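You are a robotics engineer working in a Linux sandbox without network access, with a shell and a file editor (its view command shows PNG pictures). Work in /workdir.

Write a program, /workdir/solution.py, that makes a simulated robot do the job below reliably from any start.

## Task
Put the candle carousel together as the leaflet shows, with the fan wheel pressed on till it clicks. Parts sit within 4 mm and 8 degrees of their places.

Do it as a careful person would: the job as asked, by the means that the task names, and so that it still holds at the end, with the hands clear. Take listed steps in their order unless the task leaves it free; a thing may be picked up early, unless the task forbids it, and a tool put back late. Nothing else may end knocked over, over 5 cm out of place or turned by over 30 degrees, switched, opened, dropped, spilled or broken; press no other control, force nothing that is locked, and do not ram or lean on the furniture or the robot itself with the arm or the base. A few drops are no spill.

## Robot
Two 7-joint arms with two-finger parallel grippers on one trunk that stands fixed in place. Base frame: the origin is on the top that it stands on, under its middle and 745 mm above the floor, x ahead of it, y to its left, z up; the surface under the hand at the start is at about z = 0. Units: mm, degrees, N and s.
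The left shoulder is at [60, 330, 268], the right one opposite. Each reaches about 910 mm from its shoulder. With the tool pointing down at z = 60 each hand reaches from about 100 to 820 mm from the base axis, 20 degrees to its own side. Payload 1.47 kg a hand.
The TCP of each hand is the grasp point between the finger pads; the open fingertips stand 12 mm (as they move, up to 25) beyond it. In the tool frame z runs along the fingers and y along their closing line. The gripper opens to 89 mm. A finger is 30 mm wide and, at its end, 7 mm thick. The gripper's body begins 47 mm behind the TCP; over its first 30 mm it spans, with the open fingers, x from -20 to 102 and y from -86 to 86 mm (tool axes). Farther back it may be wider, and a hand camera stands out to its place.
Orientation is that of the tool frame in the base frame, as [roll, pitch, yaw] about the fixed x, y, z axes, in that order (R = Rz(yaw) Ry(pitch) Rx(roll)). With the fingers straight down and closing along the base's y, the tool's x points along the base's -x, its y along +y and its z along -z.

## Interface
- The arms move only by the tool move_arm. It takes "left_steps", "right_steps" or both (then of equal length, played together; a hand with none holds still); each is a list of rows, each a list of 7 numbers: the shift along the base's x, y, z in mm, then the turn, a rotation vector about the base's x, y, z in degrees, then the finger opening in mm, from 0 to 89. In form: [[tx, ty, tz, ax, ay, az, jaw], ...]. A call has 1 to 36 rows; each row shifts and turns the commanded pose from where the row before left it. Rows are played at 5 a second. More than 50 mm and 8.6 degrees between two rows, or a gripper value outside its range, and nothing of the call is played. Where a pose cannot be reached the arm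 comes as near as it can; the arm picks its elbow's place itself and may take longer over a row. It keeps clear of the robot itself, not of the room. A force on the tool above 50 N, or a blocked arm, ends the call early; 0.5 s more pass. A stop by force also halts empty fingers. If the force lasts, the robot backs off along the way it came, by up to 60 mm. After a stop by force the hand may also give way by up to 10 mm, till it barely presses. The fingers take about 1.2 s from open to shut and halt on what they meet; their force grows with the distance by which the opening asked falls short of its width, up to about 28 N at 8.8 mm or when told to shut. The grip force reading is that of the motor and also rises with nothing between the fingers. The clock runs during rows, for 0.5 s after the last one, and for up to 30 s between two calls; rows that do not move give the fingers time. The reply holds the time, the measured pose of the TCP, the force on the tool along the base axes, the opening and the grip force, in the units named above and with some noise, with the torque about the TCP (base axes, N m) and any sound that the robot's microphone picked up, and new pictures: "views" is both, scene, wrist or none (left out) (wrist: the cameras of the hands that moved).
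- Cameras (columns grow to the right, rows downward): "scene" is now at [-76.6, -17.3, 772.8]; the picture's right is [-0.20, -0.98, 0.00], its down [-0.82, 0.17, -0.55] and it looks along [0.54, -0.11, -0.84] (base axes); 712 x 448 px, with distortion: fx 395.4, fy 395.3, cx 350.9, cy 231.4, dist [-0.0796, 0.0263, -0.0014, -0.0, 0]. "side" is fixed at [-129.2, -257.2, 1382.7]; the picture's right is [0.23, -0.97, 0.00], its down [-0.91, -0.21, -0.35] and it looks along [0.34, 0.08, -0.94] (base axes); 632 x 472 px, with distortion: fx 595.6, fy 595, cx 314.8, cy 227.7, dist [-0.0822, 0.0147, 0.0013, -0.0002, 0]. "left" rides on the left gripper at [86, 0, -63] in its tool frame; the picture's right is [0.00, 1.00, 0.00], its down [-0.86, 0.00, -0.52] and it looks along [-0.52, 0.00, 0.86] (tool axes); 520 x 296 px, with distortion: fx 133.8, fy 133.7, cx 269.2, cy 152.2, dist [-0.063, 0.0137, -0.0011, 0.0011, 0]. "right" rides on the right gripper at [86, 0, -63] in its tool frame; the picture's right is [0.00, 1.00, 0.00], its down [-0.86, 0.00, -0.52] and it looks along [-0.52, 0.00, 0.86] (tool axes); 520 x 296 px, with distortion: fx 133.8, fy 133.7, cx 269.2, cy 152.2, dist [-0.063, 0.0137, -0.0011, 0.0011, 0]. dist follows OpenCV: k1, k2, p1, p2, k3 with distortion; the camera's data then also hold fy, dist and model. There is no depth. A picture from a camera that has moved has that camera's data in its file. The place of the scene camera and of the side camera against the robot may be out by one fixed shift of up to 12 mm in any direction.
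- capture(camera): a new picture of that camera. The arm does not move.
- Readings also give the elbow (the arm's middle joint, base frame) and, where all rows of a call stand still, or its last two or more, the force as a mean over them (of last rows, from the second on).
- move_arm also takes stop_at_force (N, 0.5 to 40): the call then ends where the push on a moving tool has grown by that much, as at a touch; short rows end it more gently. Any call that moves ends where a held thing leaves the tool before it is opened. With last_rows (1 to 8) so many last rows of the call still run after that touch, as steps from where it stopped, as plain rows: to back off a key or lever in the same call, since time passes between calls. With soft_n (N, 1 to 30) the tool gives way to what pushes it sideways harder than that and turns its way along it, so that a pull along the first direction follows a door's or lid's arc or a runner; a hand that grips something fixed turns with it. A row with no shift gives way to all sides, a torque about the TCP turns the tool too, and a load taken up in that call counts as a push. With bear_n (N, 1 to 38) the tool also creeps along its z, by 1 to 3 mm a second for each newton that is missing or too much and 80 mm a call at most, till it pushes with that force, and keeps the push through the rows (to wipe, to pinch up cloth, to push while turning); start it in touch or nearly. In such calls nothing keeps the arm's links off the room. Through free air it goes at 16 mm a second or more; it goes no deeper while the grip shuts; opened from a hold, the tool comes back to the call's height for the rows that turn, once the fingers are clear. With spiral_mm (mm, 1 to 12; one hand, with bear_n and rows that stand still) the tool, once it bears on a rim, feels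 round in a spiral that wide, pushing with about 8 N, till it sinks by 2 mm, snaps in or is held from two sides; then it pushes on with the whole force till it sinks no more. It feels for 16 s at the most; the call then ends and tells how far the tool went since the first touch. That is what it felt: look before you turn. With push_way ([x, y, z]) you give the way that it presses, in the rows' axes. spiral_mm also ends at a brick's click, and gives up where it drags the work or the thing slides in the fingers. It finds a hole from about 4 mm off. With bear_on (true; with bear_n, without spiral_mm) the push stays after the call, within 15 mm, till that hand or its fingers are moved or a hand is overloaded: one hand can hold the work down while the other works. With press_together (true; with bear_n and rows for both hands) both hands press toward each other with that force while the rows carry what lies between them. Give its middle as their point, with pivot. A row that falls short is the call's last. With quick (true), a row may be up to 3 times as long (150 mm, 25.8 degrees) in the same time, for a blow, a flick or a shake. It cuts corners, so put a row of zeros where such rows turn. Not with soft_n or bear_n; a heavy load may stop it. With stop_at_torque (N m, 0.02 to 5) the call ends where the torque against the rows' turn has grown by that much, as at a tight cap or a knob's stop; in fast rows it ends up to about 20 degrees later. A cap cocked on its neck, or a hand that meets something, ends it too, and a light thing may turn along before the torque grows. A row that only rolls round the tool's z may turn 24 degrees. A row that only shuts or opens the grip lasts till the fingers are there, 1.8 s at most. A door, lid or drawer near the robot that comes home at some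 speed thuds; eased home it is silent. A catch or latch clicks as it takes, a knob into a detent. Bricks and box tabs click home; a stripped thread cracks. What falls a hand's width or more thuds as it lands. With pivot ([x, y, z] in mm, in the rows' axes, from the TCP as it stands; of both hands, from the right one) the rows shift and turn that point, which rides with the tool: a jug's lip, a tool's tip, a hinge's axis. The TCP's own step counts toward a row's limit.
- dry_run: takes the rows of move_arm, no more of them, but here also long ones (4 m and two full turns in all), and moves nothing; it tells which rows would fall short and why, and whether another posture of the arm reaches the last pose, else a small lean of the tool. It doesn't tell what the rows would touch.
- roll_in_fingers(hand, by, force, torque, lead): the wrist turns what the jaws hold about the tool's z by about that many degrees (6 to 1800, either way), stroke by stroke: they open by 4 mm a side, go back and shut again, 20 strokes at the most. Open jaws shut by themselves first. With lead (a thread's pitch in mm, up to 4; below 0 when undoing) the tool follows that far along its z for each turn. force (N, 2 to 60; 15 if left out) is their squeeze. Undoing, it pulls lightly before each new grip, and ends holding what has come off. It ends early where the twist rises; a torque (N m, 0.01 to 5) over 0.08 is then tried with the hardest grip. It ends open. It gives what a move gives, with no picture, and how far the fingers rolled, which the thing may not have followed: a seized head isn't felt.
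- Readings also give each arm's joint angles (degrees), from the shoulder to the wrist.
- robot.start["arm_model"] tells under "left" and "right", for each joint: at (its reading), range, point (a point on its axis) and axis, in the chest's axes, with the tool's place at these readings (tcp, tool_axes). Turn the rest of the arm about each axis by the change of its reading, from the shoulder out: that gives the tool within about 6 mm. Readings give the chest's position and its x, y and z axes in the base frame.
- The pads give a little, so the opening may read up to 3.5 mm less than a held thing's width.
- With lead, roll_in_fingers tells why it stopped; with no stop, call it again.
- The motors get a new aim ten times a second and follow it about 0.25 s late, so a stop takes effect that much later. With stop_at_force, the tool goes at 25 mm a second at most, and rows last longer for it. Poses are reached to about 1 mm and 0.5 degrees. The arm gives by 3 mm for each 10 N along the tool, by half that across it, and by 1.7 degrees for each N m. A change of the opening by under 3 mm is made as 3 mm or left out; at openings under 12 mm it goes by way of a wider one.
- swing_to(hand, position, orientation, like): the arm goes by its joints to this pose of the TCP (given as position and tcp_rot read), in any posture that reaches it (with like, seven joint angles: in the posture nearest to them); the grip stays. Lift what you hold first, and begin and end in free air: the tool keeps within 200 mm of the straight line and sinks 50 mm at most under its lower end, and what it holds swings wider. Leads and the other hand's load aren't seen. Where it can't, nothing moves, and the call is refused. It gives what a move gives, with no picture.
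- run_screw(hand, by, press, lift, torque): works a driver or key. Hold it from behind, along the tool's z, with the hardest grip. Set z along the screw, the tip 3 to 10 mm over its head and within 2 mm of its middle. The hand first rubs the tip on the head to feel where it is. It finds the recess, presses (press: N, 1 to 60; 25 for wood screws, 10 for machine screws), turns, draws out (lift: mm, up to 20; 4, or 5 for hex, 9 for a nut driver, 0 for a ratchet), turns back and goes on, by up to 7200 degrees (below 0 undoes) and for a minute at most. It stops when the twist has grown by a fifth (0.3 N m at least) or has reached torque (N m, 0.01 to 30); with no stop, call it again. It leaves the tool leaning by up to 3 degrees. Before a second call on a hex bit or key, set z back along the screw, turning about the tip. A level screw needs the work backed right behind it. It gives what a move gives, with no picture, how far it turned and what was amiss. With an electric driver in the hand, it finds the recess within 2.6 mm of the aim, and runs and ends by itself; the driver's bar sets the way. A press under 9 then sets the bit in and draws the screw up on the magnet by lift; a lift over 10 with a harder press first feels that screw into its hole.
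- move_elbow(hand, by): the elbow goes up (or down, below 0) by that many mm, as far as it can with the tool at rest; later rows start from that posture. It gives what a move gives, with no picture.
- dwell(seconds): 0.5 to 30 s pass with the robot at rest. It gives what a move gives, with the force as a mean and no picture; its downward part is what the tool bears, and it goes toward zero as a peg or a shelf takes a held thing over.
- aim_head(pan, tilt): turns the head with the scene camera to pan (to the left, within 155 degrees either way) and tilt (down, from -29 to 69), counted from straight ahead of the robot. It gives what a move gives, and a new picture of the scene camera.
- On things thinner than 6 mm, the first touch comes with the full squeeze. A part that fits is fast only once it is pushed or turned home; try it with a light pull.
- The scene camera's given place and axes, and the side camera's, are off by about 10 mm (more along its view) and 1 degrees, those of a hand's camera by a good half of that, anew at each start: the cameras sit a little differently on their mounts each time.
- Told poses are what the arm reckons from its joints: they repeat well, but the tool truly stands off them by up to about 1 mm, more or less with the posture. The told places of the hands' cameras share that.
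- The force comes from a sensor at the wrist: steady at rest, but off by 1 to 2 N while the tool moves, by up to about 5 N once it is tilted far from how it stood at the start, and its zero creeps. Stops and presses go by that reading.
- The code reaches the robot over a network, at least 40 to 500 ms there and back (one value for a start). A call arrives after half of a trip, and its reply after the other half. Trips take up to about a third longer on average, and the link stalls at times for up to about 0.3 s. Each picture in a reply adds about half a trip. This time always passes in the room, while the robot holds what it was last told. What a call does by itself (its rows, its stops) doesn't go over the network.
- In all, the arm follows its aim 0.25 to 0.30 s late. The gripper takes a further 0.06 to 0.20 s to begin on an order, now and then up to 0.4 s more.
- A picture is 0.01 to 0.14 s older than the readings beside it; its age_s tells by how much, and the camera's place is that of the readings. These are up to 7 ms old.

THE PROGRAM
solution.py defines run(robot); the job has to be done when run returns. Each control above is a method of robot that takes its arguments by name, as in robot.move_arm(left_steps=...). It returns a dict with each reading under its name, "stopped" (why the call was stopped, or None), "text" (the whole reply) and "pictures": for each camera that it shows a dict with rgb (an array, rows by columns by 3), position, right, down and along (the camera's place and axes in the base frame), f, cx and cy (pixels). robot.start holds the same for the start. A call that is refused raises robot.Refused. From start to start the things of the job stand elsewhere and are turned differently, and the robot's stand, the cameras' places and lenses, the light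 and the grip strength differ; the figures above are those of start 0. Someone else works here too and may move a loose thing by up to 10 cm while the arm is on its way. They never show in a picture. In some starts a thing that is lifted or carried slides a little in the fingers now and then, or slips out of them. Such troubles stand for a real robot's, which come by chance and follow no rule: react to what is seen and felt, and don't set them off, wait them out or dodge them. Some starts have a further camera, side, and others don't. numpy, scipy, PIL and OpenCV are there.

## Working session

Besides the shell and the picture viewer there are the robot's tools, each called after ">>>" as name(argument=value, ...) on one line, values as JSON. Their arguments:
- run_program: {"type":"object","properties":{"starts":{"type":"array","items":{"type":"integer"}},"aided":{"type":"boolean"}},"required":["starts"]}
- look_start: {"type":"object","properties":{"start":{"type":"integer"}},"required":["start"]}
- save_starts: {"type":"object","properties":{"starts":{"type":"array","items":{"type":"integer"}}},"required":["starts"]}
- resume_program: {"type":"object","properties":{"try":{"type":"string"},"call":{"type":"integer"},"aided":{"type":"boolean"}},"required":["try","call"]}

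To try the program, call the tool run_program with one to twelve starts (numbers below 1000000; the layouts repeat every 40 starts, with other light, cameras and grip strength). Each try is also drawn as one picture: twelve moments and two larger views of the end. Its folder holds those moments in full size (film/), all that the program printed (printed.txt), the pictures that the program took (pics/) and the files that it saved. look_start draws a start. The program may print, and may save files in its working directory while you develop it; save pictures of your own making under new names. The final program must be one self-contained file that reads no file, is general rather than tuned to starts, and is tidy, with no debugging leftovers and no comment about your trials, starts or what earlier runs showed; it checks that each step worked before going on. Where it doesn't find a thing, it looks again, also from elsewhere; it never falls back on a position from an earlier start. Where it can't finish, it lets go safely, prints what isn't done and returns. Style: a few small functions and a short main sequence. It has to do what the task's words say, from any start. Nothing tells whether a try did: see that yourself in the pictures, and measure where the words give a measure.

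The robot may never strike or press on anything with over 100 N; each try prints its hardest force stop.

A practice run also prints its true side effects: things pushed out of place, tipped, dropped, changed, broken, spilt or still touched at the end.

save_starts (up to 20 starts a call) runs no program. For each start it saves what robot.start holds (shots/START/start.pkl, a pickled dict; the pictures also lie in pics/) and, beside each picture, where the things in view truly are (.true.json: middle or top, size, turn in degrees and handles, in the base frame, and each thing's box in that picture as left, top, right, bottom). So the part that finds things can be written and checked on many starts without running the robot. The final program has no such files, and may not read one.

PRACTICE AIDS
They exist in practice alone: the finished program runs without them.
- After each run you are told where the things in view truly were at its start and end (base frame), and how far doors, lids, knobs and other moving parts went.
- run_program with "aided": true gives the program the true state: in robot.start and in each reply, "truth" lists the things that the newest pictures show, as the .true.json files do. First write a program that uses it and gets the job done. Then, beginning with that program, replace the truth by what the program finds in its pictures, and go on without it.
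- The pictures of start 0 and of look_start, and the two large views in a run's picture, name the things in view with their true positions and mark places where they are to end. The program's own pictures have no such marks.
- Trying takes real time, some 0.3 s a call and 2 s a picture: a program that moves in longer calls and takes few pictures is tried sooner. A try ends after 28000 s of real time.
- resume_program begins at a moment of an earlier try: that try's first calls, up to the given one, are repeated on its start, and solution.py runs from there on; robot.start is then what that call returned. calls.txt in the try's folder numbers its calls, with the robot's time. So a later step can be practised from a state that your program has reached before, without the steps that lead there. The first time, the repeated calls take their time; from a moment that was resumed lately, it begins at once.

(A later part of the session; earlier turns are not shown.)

```bash
cd /workdir && cat src/p3_arm.py src/p4_cell.py
```

```text
# ---------------------------------------------------------------- arms

LINK_RADIUS = 60
BALL = LINK_RADIUS * unit(CHANCE.normal(size=(60, 3)))


class Arm:
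    """One arm: its readings, its kinematics and its plain moves."""

    def __init__(self, robot, side):
        self.robot, self.side = robot, side
        self.sign = 1 if side == 'left' else -1
        model = robot.start['arm_model'][side]
        chest = np.eye(4)
        chest[:3] = np.c_[np.transpose(robot.start['chest axes']), robot.start['chest position']]
        self.zero = np.array(model['at'], float)
        self.limits = np.array(model['range'], float).T
        self.limits[0, [1, 5]] = -80, 5  # The elbow stays high and the wrist never flips.
        self.pivots = placed(chest, np.array(model['point'], float))
        self.axes = unit(np.array(model['axis'], float) @ chest[:3, :3].T)
        self.flange = np.eye(4)
        self.flange[:3] = np.c_[np.transpose(model['tool_axes']), model['tcp']]
        self.flange = chest @ self.flange
        self.mount_error = np.eye(4)
        self.table_colour = self.wall = self.other = self.held = self.grip = None
        self.jaw, self.clicks, self.setbacks = 89., 0, []
        self.read(robot.start)
        self.goal = self.tool

    def read(self, reply, aim=np.eye(4)):
        """Take in a reply. The hand's aim is steadier than its reading, so moves start from it where the two agree."""
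        self.tool = pose(reply[self.side + '_position'])
        self.tool[:3, :3] = Rotation.from_euler('xyz', reply[self.side + '_tcp_rot'], degrees=True).as_matrix()
        self.aim = aim if length(step_between(aim, self.tool)) < 1.3 and not reply['stopped'] else self.tool
        self.force = np.array(reply[self.side + '_wrist_force'], float)
        self.width = reply[self.side + '_gripper_width']
        self.joints = np.array(reply[self.side + '_joint angles'], float)
        self.clicks += any(sound in reply['text'].partition('heard')[2] for sound in ('snap', 'click'))
        if self.held:
            self.held.pose = self.tool @ inverse(self.grip.tool)
            if self.width < max(self.grip.width - 5, self.grip.width / 3) or 'left the tool' in str(reply['stopped']):
                part, self.held = self.held, None
                part.pose = raised(part.pose, -part.points()[:, 2].min())
                raise Trouble(f'the {part.kind} slipped out')
        return reply

    def hold(self, part, where):
        """Take note that the hand holds a part, which has this pose now."""
        self.held, part.pose = part, where
        self.grip = self.grip._replace(tool=inverse(where) @ self.tool)

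    def chain(self, joints):
        """Tool poses, joint places and joint axes for a stack of joint angles."""
        frame, places, axes = np.tile(np.eye(4), (len(joints), 1, 1)), [], []
        turns = pose(rotvec=(joints - self.zero).T[..., None] * self.axes[:, None])
        for pivot, axis, joint in zip(self.pivots, self.axes, turns):
            places.append(placed(frame, pivot[None])[:, 0])
            axes.append(frame[:, :3, :3] @ axis)
            frame = frame @ shifted(joint, pivot - joint[:, :3, :3] @ pivot)
        return frame @ self.flange, np.stack(places, 1), np.stack(axes, 1)

    def spine(self, joints):
        """Points along the middle of the links, from the elbow to the wrist."""
        tools, places, axes = self.chain(joints)
        elbow, wrist, along = places[:, 3], places[:, 4], axes[:, 4]
        bend = wrist + ((elbow - wrist) * along).sum(1, keepdims=True) * along
        housing = elbow - 45 * axes[:, 3], elbow + 45 * axes[:, 3]
        return np.stack([places[:, 2], *housing, *np.linspace(bend, wrist, 9), backed(tools, 235)[:, :3, 3]], 1)

    def marks(self, joints):
        """Points along the upper arm, and points on the hand, for a stack of joint angles."""
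        tools, places, _ = self.chain(joints)
        upper = np.linspace(places[:, 0], places[:, 2], 5, axis=1)
        hand = placed(tools, np.array([(0, 0, 0), (0, 0, -120), (0, 0, -235), (75, 0, -80)]))
        return np.concatenate([upper, upper[:, :1] - 80 * UP], 1), np.concatenate([hand, places[:, 4:5]], 1)

    def hand(self):
        return Thing('hand', self.tool, shape=hand_shape(round(self.width)))

    def body(self, joints):
        """Points all over the arm in this posture; as it stands, with its load."""
        if joints is self.joints:
            load = [thing.points() for thing in (self.hand(), self.held) if thing]
        else:
            load = [placed(self.chain(joints[None])[0][0], hand_shape(89).skin)]
        spine = self.spine(joints[None])[0]
        spine = np.r_[spine, np.linspace(self.pivots[0], spine[0], 6)]
        return np.concatenate([*(spine[:, None] + BALL), *load])

    def follow(self, goals, joints, rounds=25):
        """Joint angles for the goals, from these on, and how strained each posture is. The elbow shuns the wall."""
        weights = np.array([1, 1, 1, 5, 5, 5, .2])
        for _ in range(rounds):
            tools, places, axes = self.chain(joints)
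            beyond = (self.sign * (places[:, 2, 1:2] - self.wall) + LINK_RADIUS + 50).clip(0)
            error = np.c_[step_between(tools, goals), -self.sign * beyond] * weights
            levers = np.radians(np.cross(axes, tools[:, None, :3, 3] - places))
            elbow = np.radians(np.cross(axes, places[:, 2:3] - places))[..., 1] * (np.arange(7) < 2) * (beyond > 0)
            jacobian = np.dstack([levers, axes, elbow]) * weights
            tight = joints - np.clip(joints, self.limits[0] + 25, self.limits[1] - 25)
            stiffness = .2 + (tight / 15) ** 2
            pull = jacobian @ error[..., None] - (stiffness * tight / 3 + .1 * joints * (np.arange(7) == 2))[..., None]
            change = np.linalg.solve(jacobian @ np.swapaxes(jacobian, 1, 2) + stiffness[..., None] * np.eye(7), pull)[..., 0]
            change *= 25 / np.maximum(25, abs(change).max(1, keepdims=True))
            joints = np.clip(joints + change, self.limits[0] + 6, self.limits[1] - 6)
        wrist = (abs(joints[:, 4]) - 80).clip(0) / 4 + (45 - joints[:, 5]).clip(0) + abs(joints[:, 6]) / 50
        strain = length(tight) + .5 * abs(joints[:, 2]) + wrist
        return joints, np.where(length(error[:, :6]) < 4, strain, np.inf)

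    def reach(self, goals):
        """The least strained elbow-up posture for each goal, and its strain."""
        wrists = goals[:, :3, 3] - 150 * goals[:, :3, 2] - self.pivots[0]
        bearing = np.degrees(np.arctan2(wrists[:, 1], wrists[:, 0]))
        twist = (np.degrees(np.arctan2(goals[:, 0, 1], -goals[:, 1, 1])) - bearing + 180) % 360 - 180
        seeds = np.array([[0, -10, 0, 120, roll, bend, 0] for roll, bend in ((0, 60), (70, 55), (-70, 55))])
        seeds = seeds[:, None] + self.sign * (np.outer(-bearing, np.eye(7)[0]) + np.outer(.9 * twist, np.eye(7)[6]))
        joints, strain = self.follow(np.tile(goals, (3, 1, 1)), seeds.reshape(-1, 7))
        best = strain.reshape(3, -1).argmin(0) * len(goals) + np.arange(len(goals))
        return joints[best], strain[best]

    def play(self, steps, **options):
        rows = [[*map(float, step), float(self.jaw)] for step in steps]
        reply = self.robot.move_arm(**{self.side + '_steps': rows}, **options)
        return self.read(reply, functools.reduce(nudged, np.array(steps), self.aim))

    def glide(self, goal, pace=35, **options):
        """Move along a straight line. Returns why the move was stopped, if it was."""
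        step = step_between(self.aim, goal)
        count = int(max(length(step[:3]) / pace, length(step[3:]) / 8)) + 1
        for first in range(0, count, 36):
            stopped = self.play([step / count] * min(36, count - first), **options)['stopped']
            if stopped:
                return stopped
        return None

    def approach(self, goal):
        """Move slowly to a pose close by that has to be reached."""
        for _ in range(2):
            if not self.glide(goal, pace=12) and apart(self.tool, goal) < 1.3:
                return
        if apart(self.tool, goal) > 2.5:
            raise Trouble(f'the {self.side} hand did not get to its place')

    def arrived(self, goal, stopped):
        if stopped:
            raise Trouble(f'the {self.side} hand was held up: {stopped}')
        return length(step_between(self.tool, goal)) < 5

    def cross(self, goal):
        """Move along a straight line that is taken to be free. Returns whether the robot went all the way."""
        return self.arrived(goal, length(step_between(self.tool, goal)) > 3 and self.glide(goal))

    def swing(self, joints):
        """Move by the joints, in short stretches so that the way is the planned one. Returns whether that worked."""
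        for posture in np.linspace(self.joints, joints, int(abs(joints - self.joints)[:6].max() / 50) + 2)[1:]:
            way = self.chain(np.linspace(self.joints, posture, int(abs(posture - self.joints).sum() / 16) + 2))[0]
            angles = Rotation.from_matrix((way[-1] @ turn('x', .02))[:3, :3]).as_euler('xyz', degrees=True)
            try:
                reply = self.robot.swing_to(hand=self.side, position=way[-1, :3, 3].tolist(),
                                            orientation=angles.tolist(), like=posture.tolist())
                arrived = self.arrived(way[-1], self.read(reply, way[-1])['stopped'])
            except self.robot.Refused:
                arrived = all(map(self.cross, way[1:]))
            if not arrived:
                return False
        return True

    def rest(self, **options):
        return self.play(np.zeros((2, 6)), **options)

    def set_jaw(self, jaw):
        if jaw != self.jaw:
            self.jaw = jaw
            self.play(np.zeros((3, 6)))

    def picture(self):
        return Picture(self.rest(views='wrist')['pictures'][self.side], self)


# ---------------------------------------------------------------- the cell, and moving about in it

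class Cell:
    """The two arms and what is known of the things around them."""

    def __init__(self, robot):
        self.robot = robot
        self.arms = left, right = Arm(robot, 'left'), Arm(robot, 'right')
        left.other, right.other = right, left
        self.fixed, self.built, self.loose = [Thing('robot', np.eye(4))], [], []
        self.table = None
        self.set_walls(670, 490, -660)

    def set_walls(self, far, left, right):
        self.low, self.high = np.array([-900., right, -6]), np.array([far, left, 2000.])
        self.arms[0].wall, self.arms[1].wall = left, right

    def things(self, but=None):
        held = [arm.held for arm in self.arms if arm.held]
        return [thing for thing in self.fixed + self.built + self.loose if thing is not but and thing not in held]

    def middle(self):
        return (self.low[1] + self.high[1]) / 2

    def part(self, kind):
        return next(thing for thing in self.built if thing.kind == kind)

    def holder(self):
        return next((arm for arm in self.arms if arm.held), None)

    def nearer_arm(self, point):
        return self.arms[int(point[1] < self.middle())]

    def parking(self, arm):
        tool = pose((270, self.middle() + arm.sign * min(430, self.high[1] - self.middle() - 140), 400)) @ pointing_down(0)
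        return tool, arm.reach(tool[None])[0][0]

    def room(self, arm, but=None, parked=True):
        """The room for an arm, with the other arm parked or else as it stands."""
        posture = self.parking(arm.other)[1] if parked else arm.other.joints
        points = np.concatenate([arm.other.body(posture)] + [thing.points() for thing in self.things(but)])
        return Room(points, self.low, self.high, posture)

    def views(self, pictures, but=None):
        """The pictures, with all else that is known to be in them."""
        things = self.things(but) + [arm.held for arm in self.arms if arm.held not in (None, but)]
        return [View(picture, things + [picture.arm.other.hand()], self.table) for picture in pictures]


class Room:
    """Points to keep clear of, within walls, and the other arm's posture. Gaps count up to FAR."""
    FAR = 35
    BERTH = 175  # The robot lets no hand come nearer than this to the middle of the other upper arm.

    def __init__(self, points, low=-np.inf, high=np.inf, posture=None):
        self.columns, self.low, self.high, self.posture = np.ascontiguousarray(points.T, np.float32), low, high, posture
        self.tree = cKDTree(points, balanced_tree=False)

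    def wall_gap(self, points):
        return np.minimum(points - self.low, self.high - points).min((-1, -2))

    def gap(self, points, radius=0):
        nearest = self.tree.query(points, distance_upper_bound=self.FAR + radius)[0].min(-1)
        return np.minimum(np.minimum(nearest, self.wall_gap(points)) - radius, self.FAR)

    def hand_gap(self, tools, jaw):
        boxes = hand_boxes(jaw)
        corners = placed(tools, box_corners(boxes).reshape(-1, 3))
        gaps = np.minimum(self.wall_gap(corners), self.FAR)
        points = within(self.columns, corners, self.FAR)
        middles, halves = np.float32([boxes.mean(2).T, np.ptp(boxes, axis=2).T / 2])[..., None]
        for k in np.flatnonzero(gaps > 0):
            tool = np.float32(tools[k, :3])
            near = within(tool[:, :3].T @ (points - tool[:, 3:]), np.swapaxes(boxes, 1, 2), gaps[k])
            beyond = np.maximum(abs(near[:, None] - middles) - halves, 0) ** 2
            gaps[k] = np.sqrt(sum(beyond).min(initial=gaps[k] ** 2))
        return gaps

    def link_gap(self, arm, joints):
        pairs = zip(arm.marks(joints), arm.other.marks(self.posture[None])[::-1])
        berths = [length(own[:, :, None] - others).min((1, 2)) - self.BERTH for own, others in pairs]
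        return np.min([self.gap(arm.spine(joints), LINK_RADIUS), *berths], 0)

    def arm_gap(self, arm, tools, joints):
        return np.minimum(self.hand_gap(tools, arm.width), self.link_gap(arm, joints))

    def load_gap(self, arm, tools):
        """The gap of the hand together with what it holds."""
        gaps = self.hand_gap(tools, arm.width)
        if arm.held:
            gaps = np.minimum(gaps, self.gap(placed(tools @ inverse(arm.grip.tool), arm.held.shape.skin[::5])))
        return gaps


def within(columns, corners, margin):
    """Of some points, given as columns, those inside the box around the corners."""
    corners = np.float32(corners).reshape(-1, 3, 1)
    return columns.compress(((columns > corners.min(0) - margin) & (columns < corners.max(0) + margin)).all(0), 1)


def lowest(arm, tool):
    """The height of the lowest point of the hand and its load."""
    points = box_corners(hand_boxes(arm.width)).reshape(-1, 3)
    if arm.held:
        points = np.r_[points, local(arm.grip.tool, arm.held.shape.corners)]
    return placed(tool, points)[:, 2].min()


class Router:
    """Finds an arm's way to a goal: a straight move into the open, one or more swings, and a straight move in."""

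    def __init__(self, cell, arm, goal, joints):
        self.arm, self.room, self.ends = arm, cell.room(arm, parked=False), ((arm.tool, arm.joints), (goal, joints))
        self.link_margin = min(*self.room.link_gap(arm, np.array([arm.joints, joints])) - 8, 10)
        self.inside = np.array([320, cell.middle() + 150 * arm.sign, 0])

    def way_out(self, end, posture, level, pull):
        """A pose in the open, at least this high, that a free straight line joins with the given one; and its posture."""
        arm, room = self.arm, self.room
        margin = min(room.load_gap(arm, end[None])[0] - 2, 8)
        for aside in np.r_[np.outer((0, -70, -150), end[:3, 2]), ring(80, 0, range(0, 360, 60))[:, :3, 3]]:
            top = shifted(end, aside + pull * (self.inside - end[:3, 3] * (1, 1, 0)))
            top = raised(top, max(0, level - lowest(arm, top)))
            leg = np.linspace(end, top, int(apart(end, top) / 12) + 2)
            if room.load_gap(arm, top[None])[0] > 25 and all(room.load_gap(arm, tool[None])[0] > margin for tool in leg):
                joints, strain = arm.follow(top[None], posture[None], 12)
                if np.isfinite(strain[0]) and room.link_gap(arm, np.linspace(posture, joints[0], 4)).min() > self.link_margin:
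                    return top, joints[0]
        return None

    def can_swing(self, first, last):
        distance = apart(*self.arm.chain(np.array([first, last]))[0])
        swing = np.linspace(first, last, int(max(distance / 25, abs(last - first).max() / 10)) + 2)
        return (self.room.link_gap(self.arm, swing).min() > self.link_margin
                and self.room.load_gap(self.arm, self.arm.chain(swing)[0]).min() > 25)

    def roundabout(self, exits, entries):
        """The way with the fewest swings through some random postures in the open."""
        places = self.inside + CHANCE.uniform((-190, -300, 220), (220, 300, 560), (70, 3))
        joints, strain = self.arm.reach(pose(places) @ pointing_down(*CHANCE.uniform((-110, -20), (110, 20), (70, 2)).T))
        stops, ways = joints[strain < 20], [(top, [posture]) for top, posture in exits]
        for top, postures in ways:
            for _, last in entries:
                if self.can_swing(postures[-1], last):
                    return top, postures[1:] + [last]
            reached = np.array([self.can_swing(postures[-1], stop) for stop in stops], bool)
            ways += [(top, postures + [stop]) for stop in stops[reached]]
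            stops = stops[~reached]
        return None

    def way(self, detour):
        """The pose that ends the first straight move and the postures to swing to, as low and direct as can be."""
        exits, entries = [], []
        for level, pull in itertools.product(range(100, 400, 55), (0, .3, .6)[detour:]):
            out, back = (self.way_out(end, posture, level, pull) for end, posture in self.ends)
            if out and back and self.can_swing(out[1], back[1]):
                return out[0], [back[1]]
            exits += [out] * bool(out)
            entries += [back] * bool(back)
        return entries and self.roundabout(exits[::-2], entries[::-4])


def travel(cell, arm, goal, joints):
    """Bring a hand to a pose without touching anything. Where the robot balks, a wider way is tried."""
    arm.goal, joints = goal, arm.follow(goal[None], joints[None], 12)[0][0]
    for detour in range(3):
        way = Router(cell, arm, goal, joints).way(detour)
        if way and not (arm.cross(way[0]) and all(map(arm.swing, way[1]))):
            continue
        if way and arm.cross(goal):
            return
        break
    raise NoWay(f'no free way for the {arm.side} hand')


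def park(cell, arm):
    """Take an arm out of the way. If the other arm hems it in, that one goes first."""
    tool, joints = cell.parking(arm)
    if apart(arm.tool, tool) > 20:
        try:
            travel(cell, arm, tool, joints)
        except NoWay:
            travel(cell, arm.other, *cell.parking(arm.other))
            travel(cell, arm, tool, joints)


def unfold(cell, arm):
    """From the start to the parking place, by rows: the wrist unwinds and the elbow comes up."""
    arm.glide(shifted(arm.tool, (-40, 0, 360 - arm.tool[2, 3])))
    unwound = arm.chain(arm.joints[None] * [1, 1, 1, 1, 1, 1, .2])[0][0]
    arm.glide(shifted(unwound, cell.parking(arm)[0][:3, 3] - unwound[:3, 3]))
    arm.read(cell.robot.move_elbow(hand=arm.side, by=150))


def go(cell, arm, goal, joints=None):
    """Travel to a pose, with the other arm out of the way."""
    park(cell, arm.other)
    travel(cell, arm, goal, arm.reach(goal[None])[0][0] if joints is None else joints)
```

```bash
cd /workdir && cat src/p5_grips.py src/p6_look.py
```

```text
# ---------------------------------------------------------------- steps and grips

# The leaflet's steps: the part, the part that its seats are reckoned from, those seats, and how deep it goes in.
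Step = collections.namedtuple('Step', 'kind parent seats depth')
STEPS = [
    Step('turntable', 'base', ring(0, 4.5, [60]), 13.5),
    Step('fir', 'turntable', ring(FIGURE_RING, DISC_TOP - 8, [240]), 8),
    Step('snowman', 'turntable', ring(FIGURE_RING, DISC_TOP - 8, [0]), 8),
    Step('bell', 'turntable', ring(FIGURE_RING, DISC_TOP - 8, [120]), 8),
    Step('post', 'base', ring(POST_RING, 4.5, [0, 120, 240]), 13.5),
    Step('crown', 'base', ring(0, 128, [0]), 45.5),
    Step('candle', 'base', ring(CANDLE_RING, 4, [60, 180, 300]), 15),
    Step('wheel', 'crown', ring(0, 50, [30]), 10.5),
    Step('vane', 'wheel', ring(VANE_RING, -10, range(0, 360, 60)), 10),
    Step('finial', 'wheel', ring(0, -9, [0]), 9),
]
SPINNING = 'turntable', 'fir', 'snowman', 'bell', 'wheel', 'vane', 'finial'
FOLDS = {'turntable': 3, 'crown': 3, 'wheel': 6, 'vane': 1}


def symmetries(kind):
    return turn('z', np.arange(0, 360, 360 / FOLDS.get(kind, 24)))


def pinch(point, width, depth, cost=0, rolls=(0,), yaws=(0,), play=200):
    """A place to pinch a part: the width there, how far the tips go past it, and the tilt that costs 1."""
    return [(pose(point, (roll, 0, 0)) @ turn('z', yaw), width, depth, cost, play) for roll in rolls for yaw in yaws]


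PINCHES = {
    'turntable': pinch((0, 0, 125), 8, 17, yaws=(0, 30, 60, 90), play=20) + pinch((0, 0, 55), 14, 12, 2, yaws=(0, 60)),
    'fir': pinch((0, 0, 31), 21.6, 9) + pinch((0, 0, 44), 16, 9, 1) + pinch((0, 0, 14.5), 26, 9, 1),
    'snowman': pinch((0, 0, 38), 18, 9) + pinch((0, 0, 19), 25, 9, 1),
    'bell': pinch((0, 0, 27), 19, 9) + pinch((0, 0, 10), 26, 9, 1) + pinch((0, 0, 46), 6.6, 6, 2),
    'post': pinch((0, 0, 106), 18, 11) + pinch((0, 0, 70), 16.4, 9, .5) + pinch((0, 0, 35), 17, 9, 1),
    'crown': (pinch((40, 0, -5), 24, 3, yaws=[180], play=15) + pinch((40, 0, -5), 24, 3, .5, play=15)),
    'candle': pinch((0, 0, 56), 14, 9) + pinch((0, 0, 20), 14, 9, 1),
    'wheel': pinch((0, 0, -7), 60, 7, yaws=[30], play=10) + pinch((0, 0, -20), 24, 4, 1, rolls=[180], play=20),
    'vane': (pinch((22, 0, 16), 10, 3.5, yaws=[180], play=15) + pinch((22, 0, 16), 10, 3.5, 1.5, play=15)
             + pinch((85, 0, 16), 2, -3, 2, (-60, 120), (0, 180), 20) + pinch((-5, 0, 11), 22, 5, 2, (-90, 90), (0, 180), 20)
             + pinch((-5, 0, 16), 10, 6, 2, [180], (0, 180), 20) + pinch((26, 0, 16), 12, 5, 3, (-90, 90), (0, 180), 15)
             + pinch((26, 0, 16), 15, 6, 4, (-135, -45, 45, 135), (0, 180), 10)),
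    'finial': pinch((0, 0, 32), 17, 8) + pinch((0, 0, 11), 15.6, 8, 1),
}

# A grip: the tool's pose in the part's frame, and how far back the fingers are clear of the part.
Grip = collections.namedtuple('Grip', 'cost tool width standoff')
Choice = collections.namedtuple('Choice', 'cost grip frame joints')
TAKING, LEAVING = 14, 9  # How much wider than a part the fingers open.
HOVER, LIFT = 18, 45  # How far over its seat a part is measured, and how far it is lifted at first.


@functools.lru_cache(None)
def grips(kind):
    """All the ways to hold a part in which only the pads touch it."""
    shape, found = SHAPES[kind], []
    room = Room(shape.skin[::2])
    for (frame, width, depth, cost, play), tilt in itertools.product(PINCHES[kind], range(-120, 121, 10)):
        for side, short in itertools.product((0, -5, 5, -10, 10), (0, 1.3, 2.6, 4)) if abs(tilt) <= 2 * play else ():
            tool = frame @ pointing_down(0, tilt) @ pose((side, 0, depth - short - tip_reach(width)))
            if room.hand_gap(tool[None], width + TAKING)[0] > 2 and room.hand_gap(tool[None], width + 3)[0] > 0:
                standoff = 55 - local(tool, shape.corners)[:, 2].min()
                found.append(Grip(cost + (tilt / play) ** 2 + (side / 10) ** 2 + (short / 3.5) ** 2, tool, width, standoff))
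    return found


class Station:
    """The poses, of which any will do, in which an arm is to take or leave a part."""

    def __init__(self, arm, room, frames, spare, rise, dislike=lambda tools: 0):
        self.arm, self.room, self.frames, self.spare, self.rise, self.dislike = arm, room, frames, spare, rise, dislike

    def rough(self, grip):
        """The least that each pose can cost: by the tool's tilt, and endless where the hand meets the table."""
        tools = self.frames @ grip.tool
        corners = box_corners(np.r_[hand_boxes(grip.width), hand_boxes(grip.width + self.spare)]).reshape(-1, 3)
        clear = (tools[:, 2, :3] @ corners.T).min(1) + tools[:, 2, 3] > .5
        shyness = 3 * sum(likeness(tools, setback, 120) for setback in self.arm.setbacks)
        return np.where(clear, (angle(tools[:, :3, 2], -UP) / 45) ** 2 + self.dislike(tools) + shyness, np.inf)

    def rate(self, grip):
        """The cost of each pose, with the way in and the way out, and the posture for it."""
        costs, tools = self.rough(grip), self.frames @ grip.tool
        costs[np.argsort(costs)[36:]] = np.inf
        ways = [tools, backed(tools, grip.standoff), raised(tools, self.rise), backed(tools, 18), raised(tools, self.rise / 2)]
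        gaps, joints = np.where(np.isfinite(costs), Room.FAR, 0.), np.zeros((len(tools), 7))
        for way, jaw in [(tools, grip.width)] + [(way, grip.width + self.spare) for way in ways]:
            if (free := gaps > 1).any():
                gaps[free] = np.minimum(gaps[free], self.room.hand_gap(way[free], jaw))
        if (free := gaps > 1).any():
            joints[free] = self.arm.reach(tools[free])[0]
            postures, strain = self.arm.follow(np.concatenate([way[free] for way in ways[:3]]), np.tile(joints[free], (3, 1)), 10)
            costs[free] += strain.reshape(3, -1).max(0) / 20
            gaps[free] = np.minimum(gaps[free], self.room.link_gap(self.arm, postures).reshape(3, -1).min(0) - 5)
        return np.where(gaps > 1, costs + ((8 - gaps).clip(0) / 4) ** 2 + (Room.FAR - gaps) / 100, np.inf), joints

    def best(self, grip):
        costs, joints = self.rate(grip)
        return Choice(costs.min(), grip, self.frames[costs.argmin()], joints[costs.argmin()])


def cheapest(kind, *stations, enough=4, limit=25):
    """Grips that suit all the stations, the cheapest first, each as its choice at the first station."""
    bounds = np.array([grip.cost + sum(np.min(station.rough(grip)) for station in stations) for grip in grips(kind)])
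    tools, found = np.array([grip.tool for grip in grips(kind)]), []
    for _ in range(200):
        index = bounds.argmin()
        if bounds[index] > limit or len(found) >= enough and min(each.cost for each in found) < bounds[index] + len(found) / enough:
            break
        grip = grips(kind)[index]
        choice = stations[0].best(grip)
        cost = grip.cost + choice.cost
        for station in stations[1:]:
            cost += station.best(grip).cost if np.isfinite(cost) else 0
        found += [choice._replace(cost=cost)] * bool(np.isfinite(cost))
        bounds += min(1.5, (cost - bounds[index]).clip(0) / 3) * likeness(tools, grip.tool, 12)
        bounds[index] = np.inf
    return sorted(found, key=lambda choice: choice.cost)


class Relay:
    """The ways in which an arm can take a part from the other hand and then seat it."""

    def __init__(self, cell, arm, step):
        self.turns = symmetries(step.kind)
        self.choices = cheapest(step.kind, seat_station(cell, arm, step), enough=20)

    def rough(self, given):
        tips = [placed(grip.tool, np.array([[0, 0, 15]]))[0] for grip in [given] + [each.grip for each in self.choices[:1]]]
        return max(0, 35 - length(tips[0] - tips[-1])) / 10

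    def best(self, given):
        """The best grip beside the given one, with those turns of the part that keep the hands apart."""
        hands = np.concatenate([hand_shape(round(given.width + spare)).skin for spare in (0, LEAVING)])
        room, best = Room(placed(given.tool, hands[hands[:, 2] > -130])), Choice(np.inf, None, None, None)
        for choice in self.choices:
            if choice.cost < best.cost:
                tools, gaps = self.turns @ choice.grip.tool, np.full(len(self.turns), 9.)
                for back, spare in ((0, 0), (0, TAKING), (25, TAKING)):
                    if (free := gaps > 2.5).any():
                        gaps[free] = np.minimum(gaps[free], room.hand_gap(backed(tools[free], back), choice.grip.width + spare))
                cost = choice.cost + ((9 - gaps.max()) / 3) ** 2
                if gaps.max() > 2.5 and cost < best.cost:
                    best = choice._replace(cost=cost, frame=self.turns[gaps > max(2.5, gaps.max() - 1)])
        return best


def free_seats(cell, step):
    seats = cell.part(step.parent).pose @ step.seats
    return [seat for seat in seats if not any(thing.kind == step.kind and apart(thing.pose, seat) < 12 for thing in cell.built)]


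def seat_station(cell, arm, step, but=None):
    """Where to leave a part. It is best held near its peg, with the camera outside the carousel and low down."""
    axis = cell.part('base').pose[:2, 3]
    frames = np.concatenate([seat @ symmetries(step.kind) for seat in free_seats(cell, step)])

    def dislike(tools):
        outside = length(tools[:, :2, 3] + EYE[0] * tools[:, :2, 0] - axis) - length(tools[:, :2, 3] - axis)
        lever = length(tools[:, :2, 3] + 15 * tools[:, :2, 2] - frames[:, :2, 3])
        return 1.5 * (tools[:, 2, 0] + .3).clip(0) + (EYE[0] - outside) / 400 + (lever - 50).clip(0)

    return Station(arm, cell.room(arm, but), frames, LEAVING, step.depth + HOVER, dislike)


def pick_station(cell, arm, part):
    """Where to take a part. A vane may be taken a little askew: the fingers roll it as they shut."""
    frames, askew = part.pose @ symmetries(part.kind), 0
    if part.kind == 'vane':
        rolls = np.array([0, -12, 12, -24, 24])
        frames, askew = part.pose @ pose((0, 0, 16)) @ turn('x', rolls) @ pose((0, 0, -16)), (rolls / 15) ** 2
    elif part.kind == 'crown':
        frames = np.r_[frames, frames @ pose((0, 0, -10), (180, 0, 0))]
    elif part.kind not in FOLDS:
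        frames = frames @ turn('z', np.degrees(np.arctan2(part.pose[2, 1], part.pose[2, 0])))
    return Station(arm, cell.room(arm, part), frames, TAKING, LIFT, lambda tools: askew)


def plan_pick(cell, part, step):
    """The grip and the arm for a part: one that also seats it, else one for passing it on, else any."""
    sources = [pick_station(cell, arm, part) for arm in cell.arms if arm.sign * (part.middle()[1] - cell.middle()) > -260]
    sequels = [(0, lambda arm: [seat_station(cell, arm, step, part)]), (3, lambda arm: [Relay(cell, arm.other, step)]), (12, lambda arm: [])]
    plans = []
    for extra, sequel in sequels:
        for source in sources:
            limit = min([25] + [cost for cost, _, _ in plans]) - extra
            if limit > 4 * bool(extra):
                choices = cheapest(part.kind, source, *sequel(source.arm), limit=limit)
                plans += [(choice.cost + extra, choice, source.arm) for choice in choices]
    if not plans:
        raise Trouble(f'there is no room to grip the {part.kind}')
    return min(plans, key=lambda plan: plan[0])[1:]


# ---------------------------------------------------------------- looking

def overview(cell, jitter=0):
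    """Pictures of the whole table from above."""
    half = cell.high[1] - cell.middle()
    height = max([250] + [thing.points()[:, 2].max() + 80 for thing in cell.built])
    pictures = []
    for arm in cell.arms:
        for x, y in ((260, .1), (440, .1), (440, .41), (260, .41), (260, .72), (440, .72)):
            tool = pose((x, cell.middle() + arm.sign * y * half, height)) @ pointing_down(-90 * arm.sign)
            try:
                go(cell, arm, nudged(tool, jitter * CHANCE.uniform(-1, 1, 6) * [60, 20, 0, 0, 0, 50]))
                arm.set_jaw(89)
                pictures.append(arm.picture())
            except Trouble as trouble:
                print('A view is left out:', trouble)
    return pictures


def calibrate(cell, arm, base, pictures):
    """Find out how a hand camera truly sits, from close pictures of the base. Returns the base."""
    pictures = [picture for picture in pictures if picture.arm is arm]
    for x, y, z, yaw, tilt in ((0, 0, 105, -100, 0), (0, 0, 105, -40, 0), (0, 0, 105, 50, 0), (-40, 60, 135, -50, 25)):
        above = pose((*base.pose[:2, 3] + [x, arm.sign * y], 230)) @ pointing_down(arm.sign * yaw, tilt)
        go(cell, arm, above)
        arm.glide(raised(above, z - 230), pace=5, stop_at_force=5)
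        pictures.append(arm.picture())
        arm.glide(above)
    views = cell.views(pictures, base)
    where, _ = fit(base.shape, base.pose, views, (16, 12, 8, 6), UPRIGHT / [3, 3, 1, 1, 1, 3000], calibrate=True)
    where = examine('base', where, views).pose
    return Thing('base', *fit(base.shape, where, views, (4, 3, 3, 2, 2, 1.5, 1.5, 1.5), UPRIGHT, calibrate=True))


def find_furniture(cell, kind, pictures):
    views = cell.views(pictures)
    poses = search(kind, views, (100, cell.low[1], 0), (*cell.high[:2], 30))
    return max((examine(kind, where, views) for where in poses[:2]), key=lambda thing: thing.sure)


def find_parts(cell, pictures):
    """Find all the parts that are not yet in their places."""
    kinds = collections.Counter(KIT) - collections.Counter(thing.kind for thing in cell.built)
    low, high = (20, cell.low[1], 0), (*cell.high[:2], 140)
    cell.loose = find(kinds.elements(), pictures, cell.fixed + cell.built, cell.table, low, high)


def survey(cell):
    """Get to know the table, the cameras, the furniture and the parts."""
    for arm in cell.arms:
        unfold(cell, arm)
    for attempt in range(3):
        pictures = overview(cell, jitter=bool(attempt))
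        cell.table = find_table(pictures)
        base = find_furniture(cell, 'base', pictures)
        bases = [calibrate(cell, arm, base, pictures) for arm in cell.arms]
        if min(each.sure for each in bases) > .3 and apart(bases[0].pose, bases[1].pose) < 5:
            break
    else:
        raise Trouble('the base is not found')
    cell.table = find_table(pictures)
    cell.set_walls(*np.sort(cell.table[:, :2], 0)[2], np.sort(cell.table[:, 1])[1])
    cell.built.append(bases[0])
    for kind in ('rack', 'tray', 'leaflet'):
        cell.fixed.append(find_furniture(cell, kind, pictures))
    cell.fixed.append(Thing('stand', cell.fixed[-1].pose))
    find_parts(cell, pictures)


def vantages(arm, room, spots, distance, liked):
    """Poses for a close look at some spots: the tools, their postures, their costs and their directions from there."""
    middle = (spots.min(0) + spots.max(0)) / 2
    yaw, tilt, far = np.array(list(itertools.product(range(0, 360, 20), (liked, liked + 20, liked + 40), (1, 1.35, 1.9)))).T
    tools = pose(middle) @ pointing_down(yaw + CHANCE.uniform(0, 20), tilt) @ pose(np.outer(far * distance, (.276, 0, -.961)) - EYE)
    eyes = placed(tools, EYE[None])
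    rays = spots + unit(eyes - spots) * np.arange(12, 140, 4)[:, None, None, None]
    hidden = (room.tree.query(rays, distance_upper_bound=3)[0] < 3).any(0).mean(1)
    joints, strain = arm.reach(tools)
    costs = np.where(room.arm_gap(arm, tools, joints) > 20, 3 * far + 6 * hidden + (tilt - liked) / 40 + strain / 20, np.inf)
    return tools, joints, costs, unit(eyes[:, 0] - middle)


def visit(cell, arm, tools, joints, costs):
    """Travel to the cheapest of these poses that there is a way to. Returns its number, or None."""
    for best in np.argsort(costs)[:min(5, np.isfinite(costs).sum())]:
        try:
            travel(cell, arm, tools[best], joints[best])
            return best
        except NoWay:
            continue
    return None


def close_ups(cell, part, count=2):
    """Pictures of a part from nearby and from different sides."""
    arm = cell.nearer_arm(part.middle())
    park(cell, arm.other)
    tools, joints, costs, sides = vantages(arm, cell.room(arm), CHANCE.choice(part.points(), 30), 1.2 * part.shape.radius + 105, -30)
    pictures = []
    while len(pictures) < count and (best := visit(cell, arm, tools, joints, costs)) is not None:
        pictures.append(arm.picture())
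        costs = costs + 6 * (1 - angle(sides, sides[best]) / 70).clip(0)
    if not pictures:
        raise Trouble(f'there is no room to look at the {part.kind}')
    return pictures


def watchers(cell, arm, mouth, seated):
    """Bring the other hand's camera beside a seat, out of the way of the work. Returns the arms that see the seat."""
    points = arm.held.points()
    spots = [CHANCE.choice(points[points[:, 2] < points[:, 2].min() + height], 12) for height in (15, 45)]
    spots = np.concatenate([*spots, mouth + CHANCE.normal((0, 0, 3), (3, 3, 0), (12, 3))])
    tools, joints, costs, sides = vantages(arm.other, cell.room(arm.other, parked=False), spots, 150, -45)
    for tool in (seated, backed(seated, arm.grip.standoff)):
        swept = Room(arm.body(arm.joints) + (tool - arm.tool)[:3, 3], posture=arm.joints)
        costs[swept.arm_gap(arm.other, tools, joints) < 18] = np.inf
    placed_well = visit(cell, arm.other, tools, joints, costs - 4 * abs(sides @ arm.tool[:3, 1])) is not None
    return [arm, arm.other] if placed_well else [arm]


def levelled(part, views):
    """The part set upright, if the views agree with that."""
    if angle(part.pose[:3, 2], UP) < 15:
        upright = nudged(part.pose @ pose(part.shape.middle), np.r_[0, 0, 0, np.degrees(np.cross(part.pose[:3, 2], UP))])
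        where, score = fit(part.shape, upright @ pose(-part.shape.middle), views, (2, 1.5, 1.5), (30, 30, 30, .01, .01, 30))
        if score > fit(part.shape, part.pose, views, (1.5,))[1] - .04:
            part.pose = where
    return part


def look_closer(cell, part):
    """Measure a loose part from close by, or find it round about. Returns None if it is not there."""
    for _ in range(3):
        pictures, aim = close_ups(cell, part), part.middle()
        cell.loose.remove(part)
        views, kinds = cell.views(pictures), wanted(cell, part.kind)
        offers = [examine(kind, part.pose, views) for kind in kinds]
        if max(offer.sure for offer in offers) < .55:
            low, high = np.maximum(aim * (1, 1, 0) - 140, (20, cell.low[1], 0)), np.minimum(aim + (140, 140, 80), cell.high)
            offers += find(kinds, pictures, cell.things(), cell.table, low, high)
        part = max(offers, key=lambda offer: offer.sure)
        if part.sure < .35:
            return None
        cell.loose.append(levelled(part, views))
        if length(part.middle() - aim) < 25:
            return part
    return None


def wanted(cell, kind):
    """This kind, and the one that may be taken for it while that is still loose."""
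    return [kind] + [twin for twin in TWINS if kind in TWINS and twin != kind and all(thing.kind != twin for thing in cell.built)]


def locate(cell, kind):
    """A loose part of this kind, well measured. Looks over the table again if none is where it was."""
    for attempt in range(3):
        if attempt:
            find_parts(cell, overview(cell, jitter=1))
        for part in [thing for each in wanted(cell, kind) for thing in cell.loose if thing.kind == each]:
            part = look_closer(cell, part)
            if part and part.kind == kind:
                return part
    raise Trouble(f'no {kind} is to be seen')


def move_carousel(cell, reference, measured):
    """Shift all that is built with one of its parts, and turn what turns with that part."""
    step = step_between(reference.pose, measured)
    about = pose(reference.pose[:3, 3])
    for thing in cell.built:
        spin = step[5] * ((thing.kind in SPINNING) == (reference.kind in SPINNING))
        thing.pose = shifted(about @ turn('z', spin) @ inverse(about) @ thing.pose, step[:3] * [1, 1, 0])


def track(cell, kind, pictures):
    """Measure where the carousel stands and how it is turned, by one of its parts."""
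    reference = cell.part(kind)
    views = cell.views(pictures, reference)
    spins = np.array([0, -10, 10, -22, 22, -45, 45] if kind in SPINNING else [0])
    fits = [fit(reference.shape, reference.pose @ turn('z', spin), views, (6, 4, 3, 2, 2, 1.5), UPRIGHT / [6, 6, 1, 1, 1, 6]) for spin in spins]
    where, score = fits[np.argmax([score for _, score in fits] - abs(spins) / 2000)]
    if score > .25:
        move_carousel(cell, reference, where)
    elif kind != 'base':
        track(cell, 'base', pictures)
    else:
        centre = reference.pose[:3, 3]
        base = examine('base', search('base', views, centre - (200, 200, 0), centre + (200, 200, 30))[0], views)
        if base.sure > .4:
            choices = base.pose @ turn('z', [0, 120, 240])
            move_carousel(cell, reference, choices[angle(choices[:, :3, 0], reference.pose[:3, 0]).argmin()])


def register(cell, picture, thing, spot):
    """Correct a picture's place, so that it shows a thing round a spot just where the thing is taken to be."""
    where, _ = fit(thing.shape, thing.pose, cell.views([picture], thing), (3, 2, 1.5, 1.5), (2, 2, .01, .01, .01, .01), near=spot)
    picture.told, picture.tool = shifted([picture.told, picture.tool], thing.pose[:3, 3] - where[:3, 3])


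def measure_held(cell, arm, pictures):
    """Measure how the part sits in the fingers. Only a second camera can tell whether it has slid or tipped."""
    part, axes = arm.held, arm.tool[:3, :3]
    views = [view for view in cell.views(pictures, part) if view.outline(part.shape, part.pose)]
    if len(views) < 2:
        slips, slack = [part.pose], (.5, 1, .1, .1, .1, .1)
    else:
        pad, slack = arm.tool @ pose((0, 0, 15)), (3, 2, 3, .7, 2, .7)
        tips = pad @ turn('y', [0, -7, 7, -15, 15, -28, 28]) @ inverse(pad)
        slips = np.concatenate([tips @ raised(part.pose, -slide) for slide in (0, 5, 10)])
    if views:
        poses = np.array([fit(part.shape, slip, views, (4, 3, 2, 2, 1.5), slack, axes)[0] for slip in slips])
        scores = np.array([[fit(part.shape, where, [view], (1.5,))[1] for view in views] for where in poses])
        best = np.argmax(scores.mean(1) + .15 * contrast(views, poses, part.shape.probes(300, 8)) + .06 * (np.arange(len(poses)) == 0))
        if scores[best].max() > .2:
            arm.hold(part, poses[best])
```

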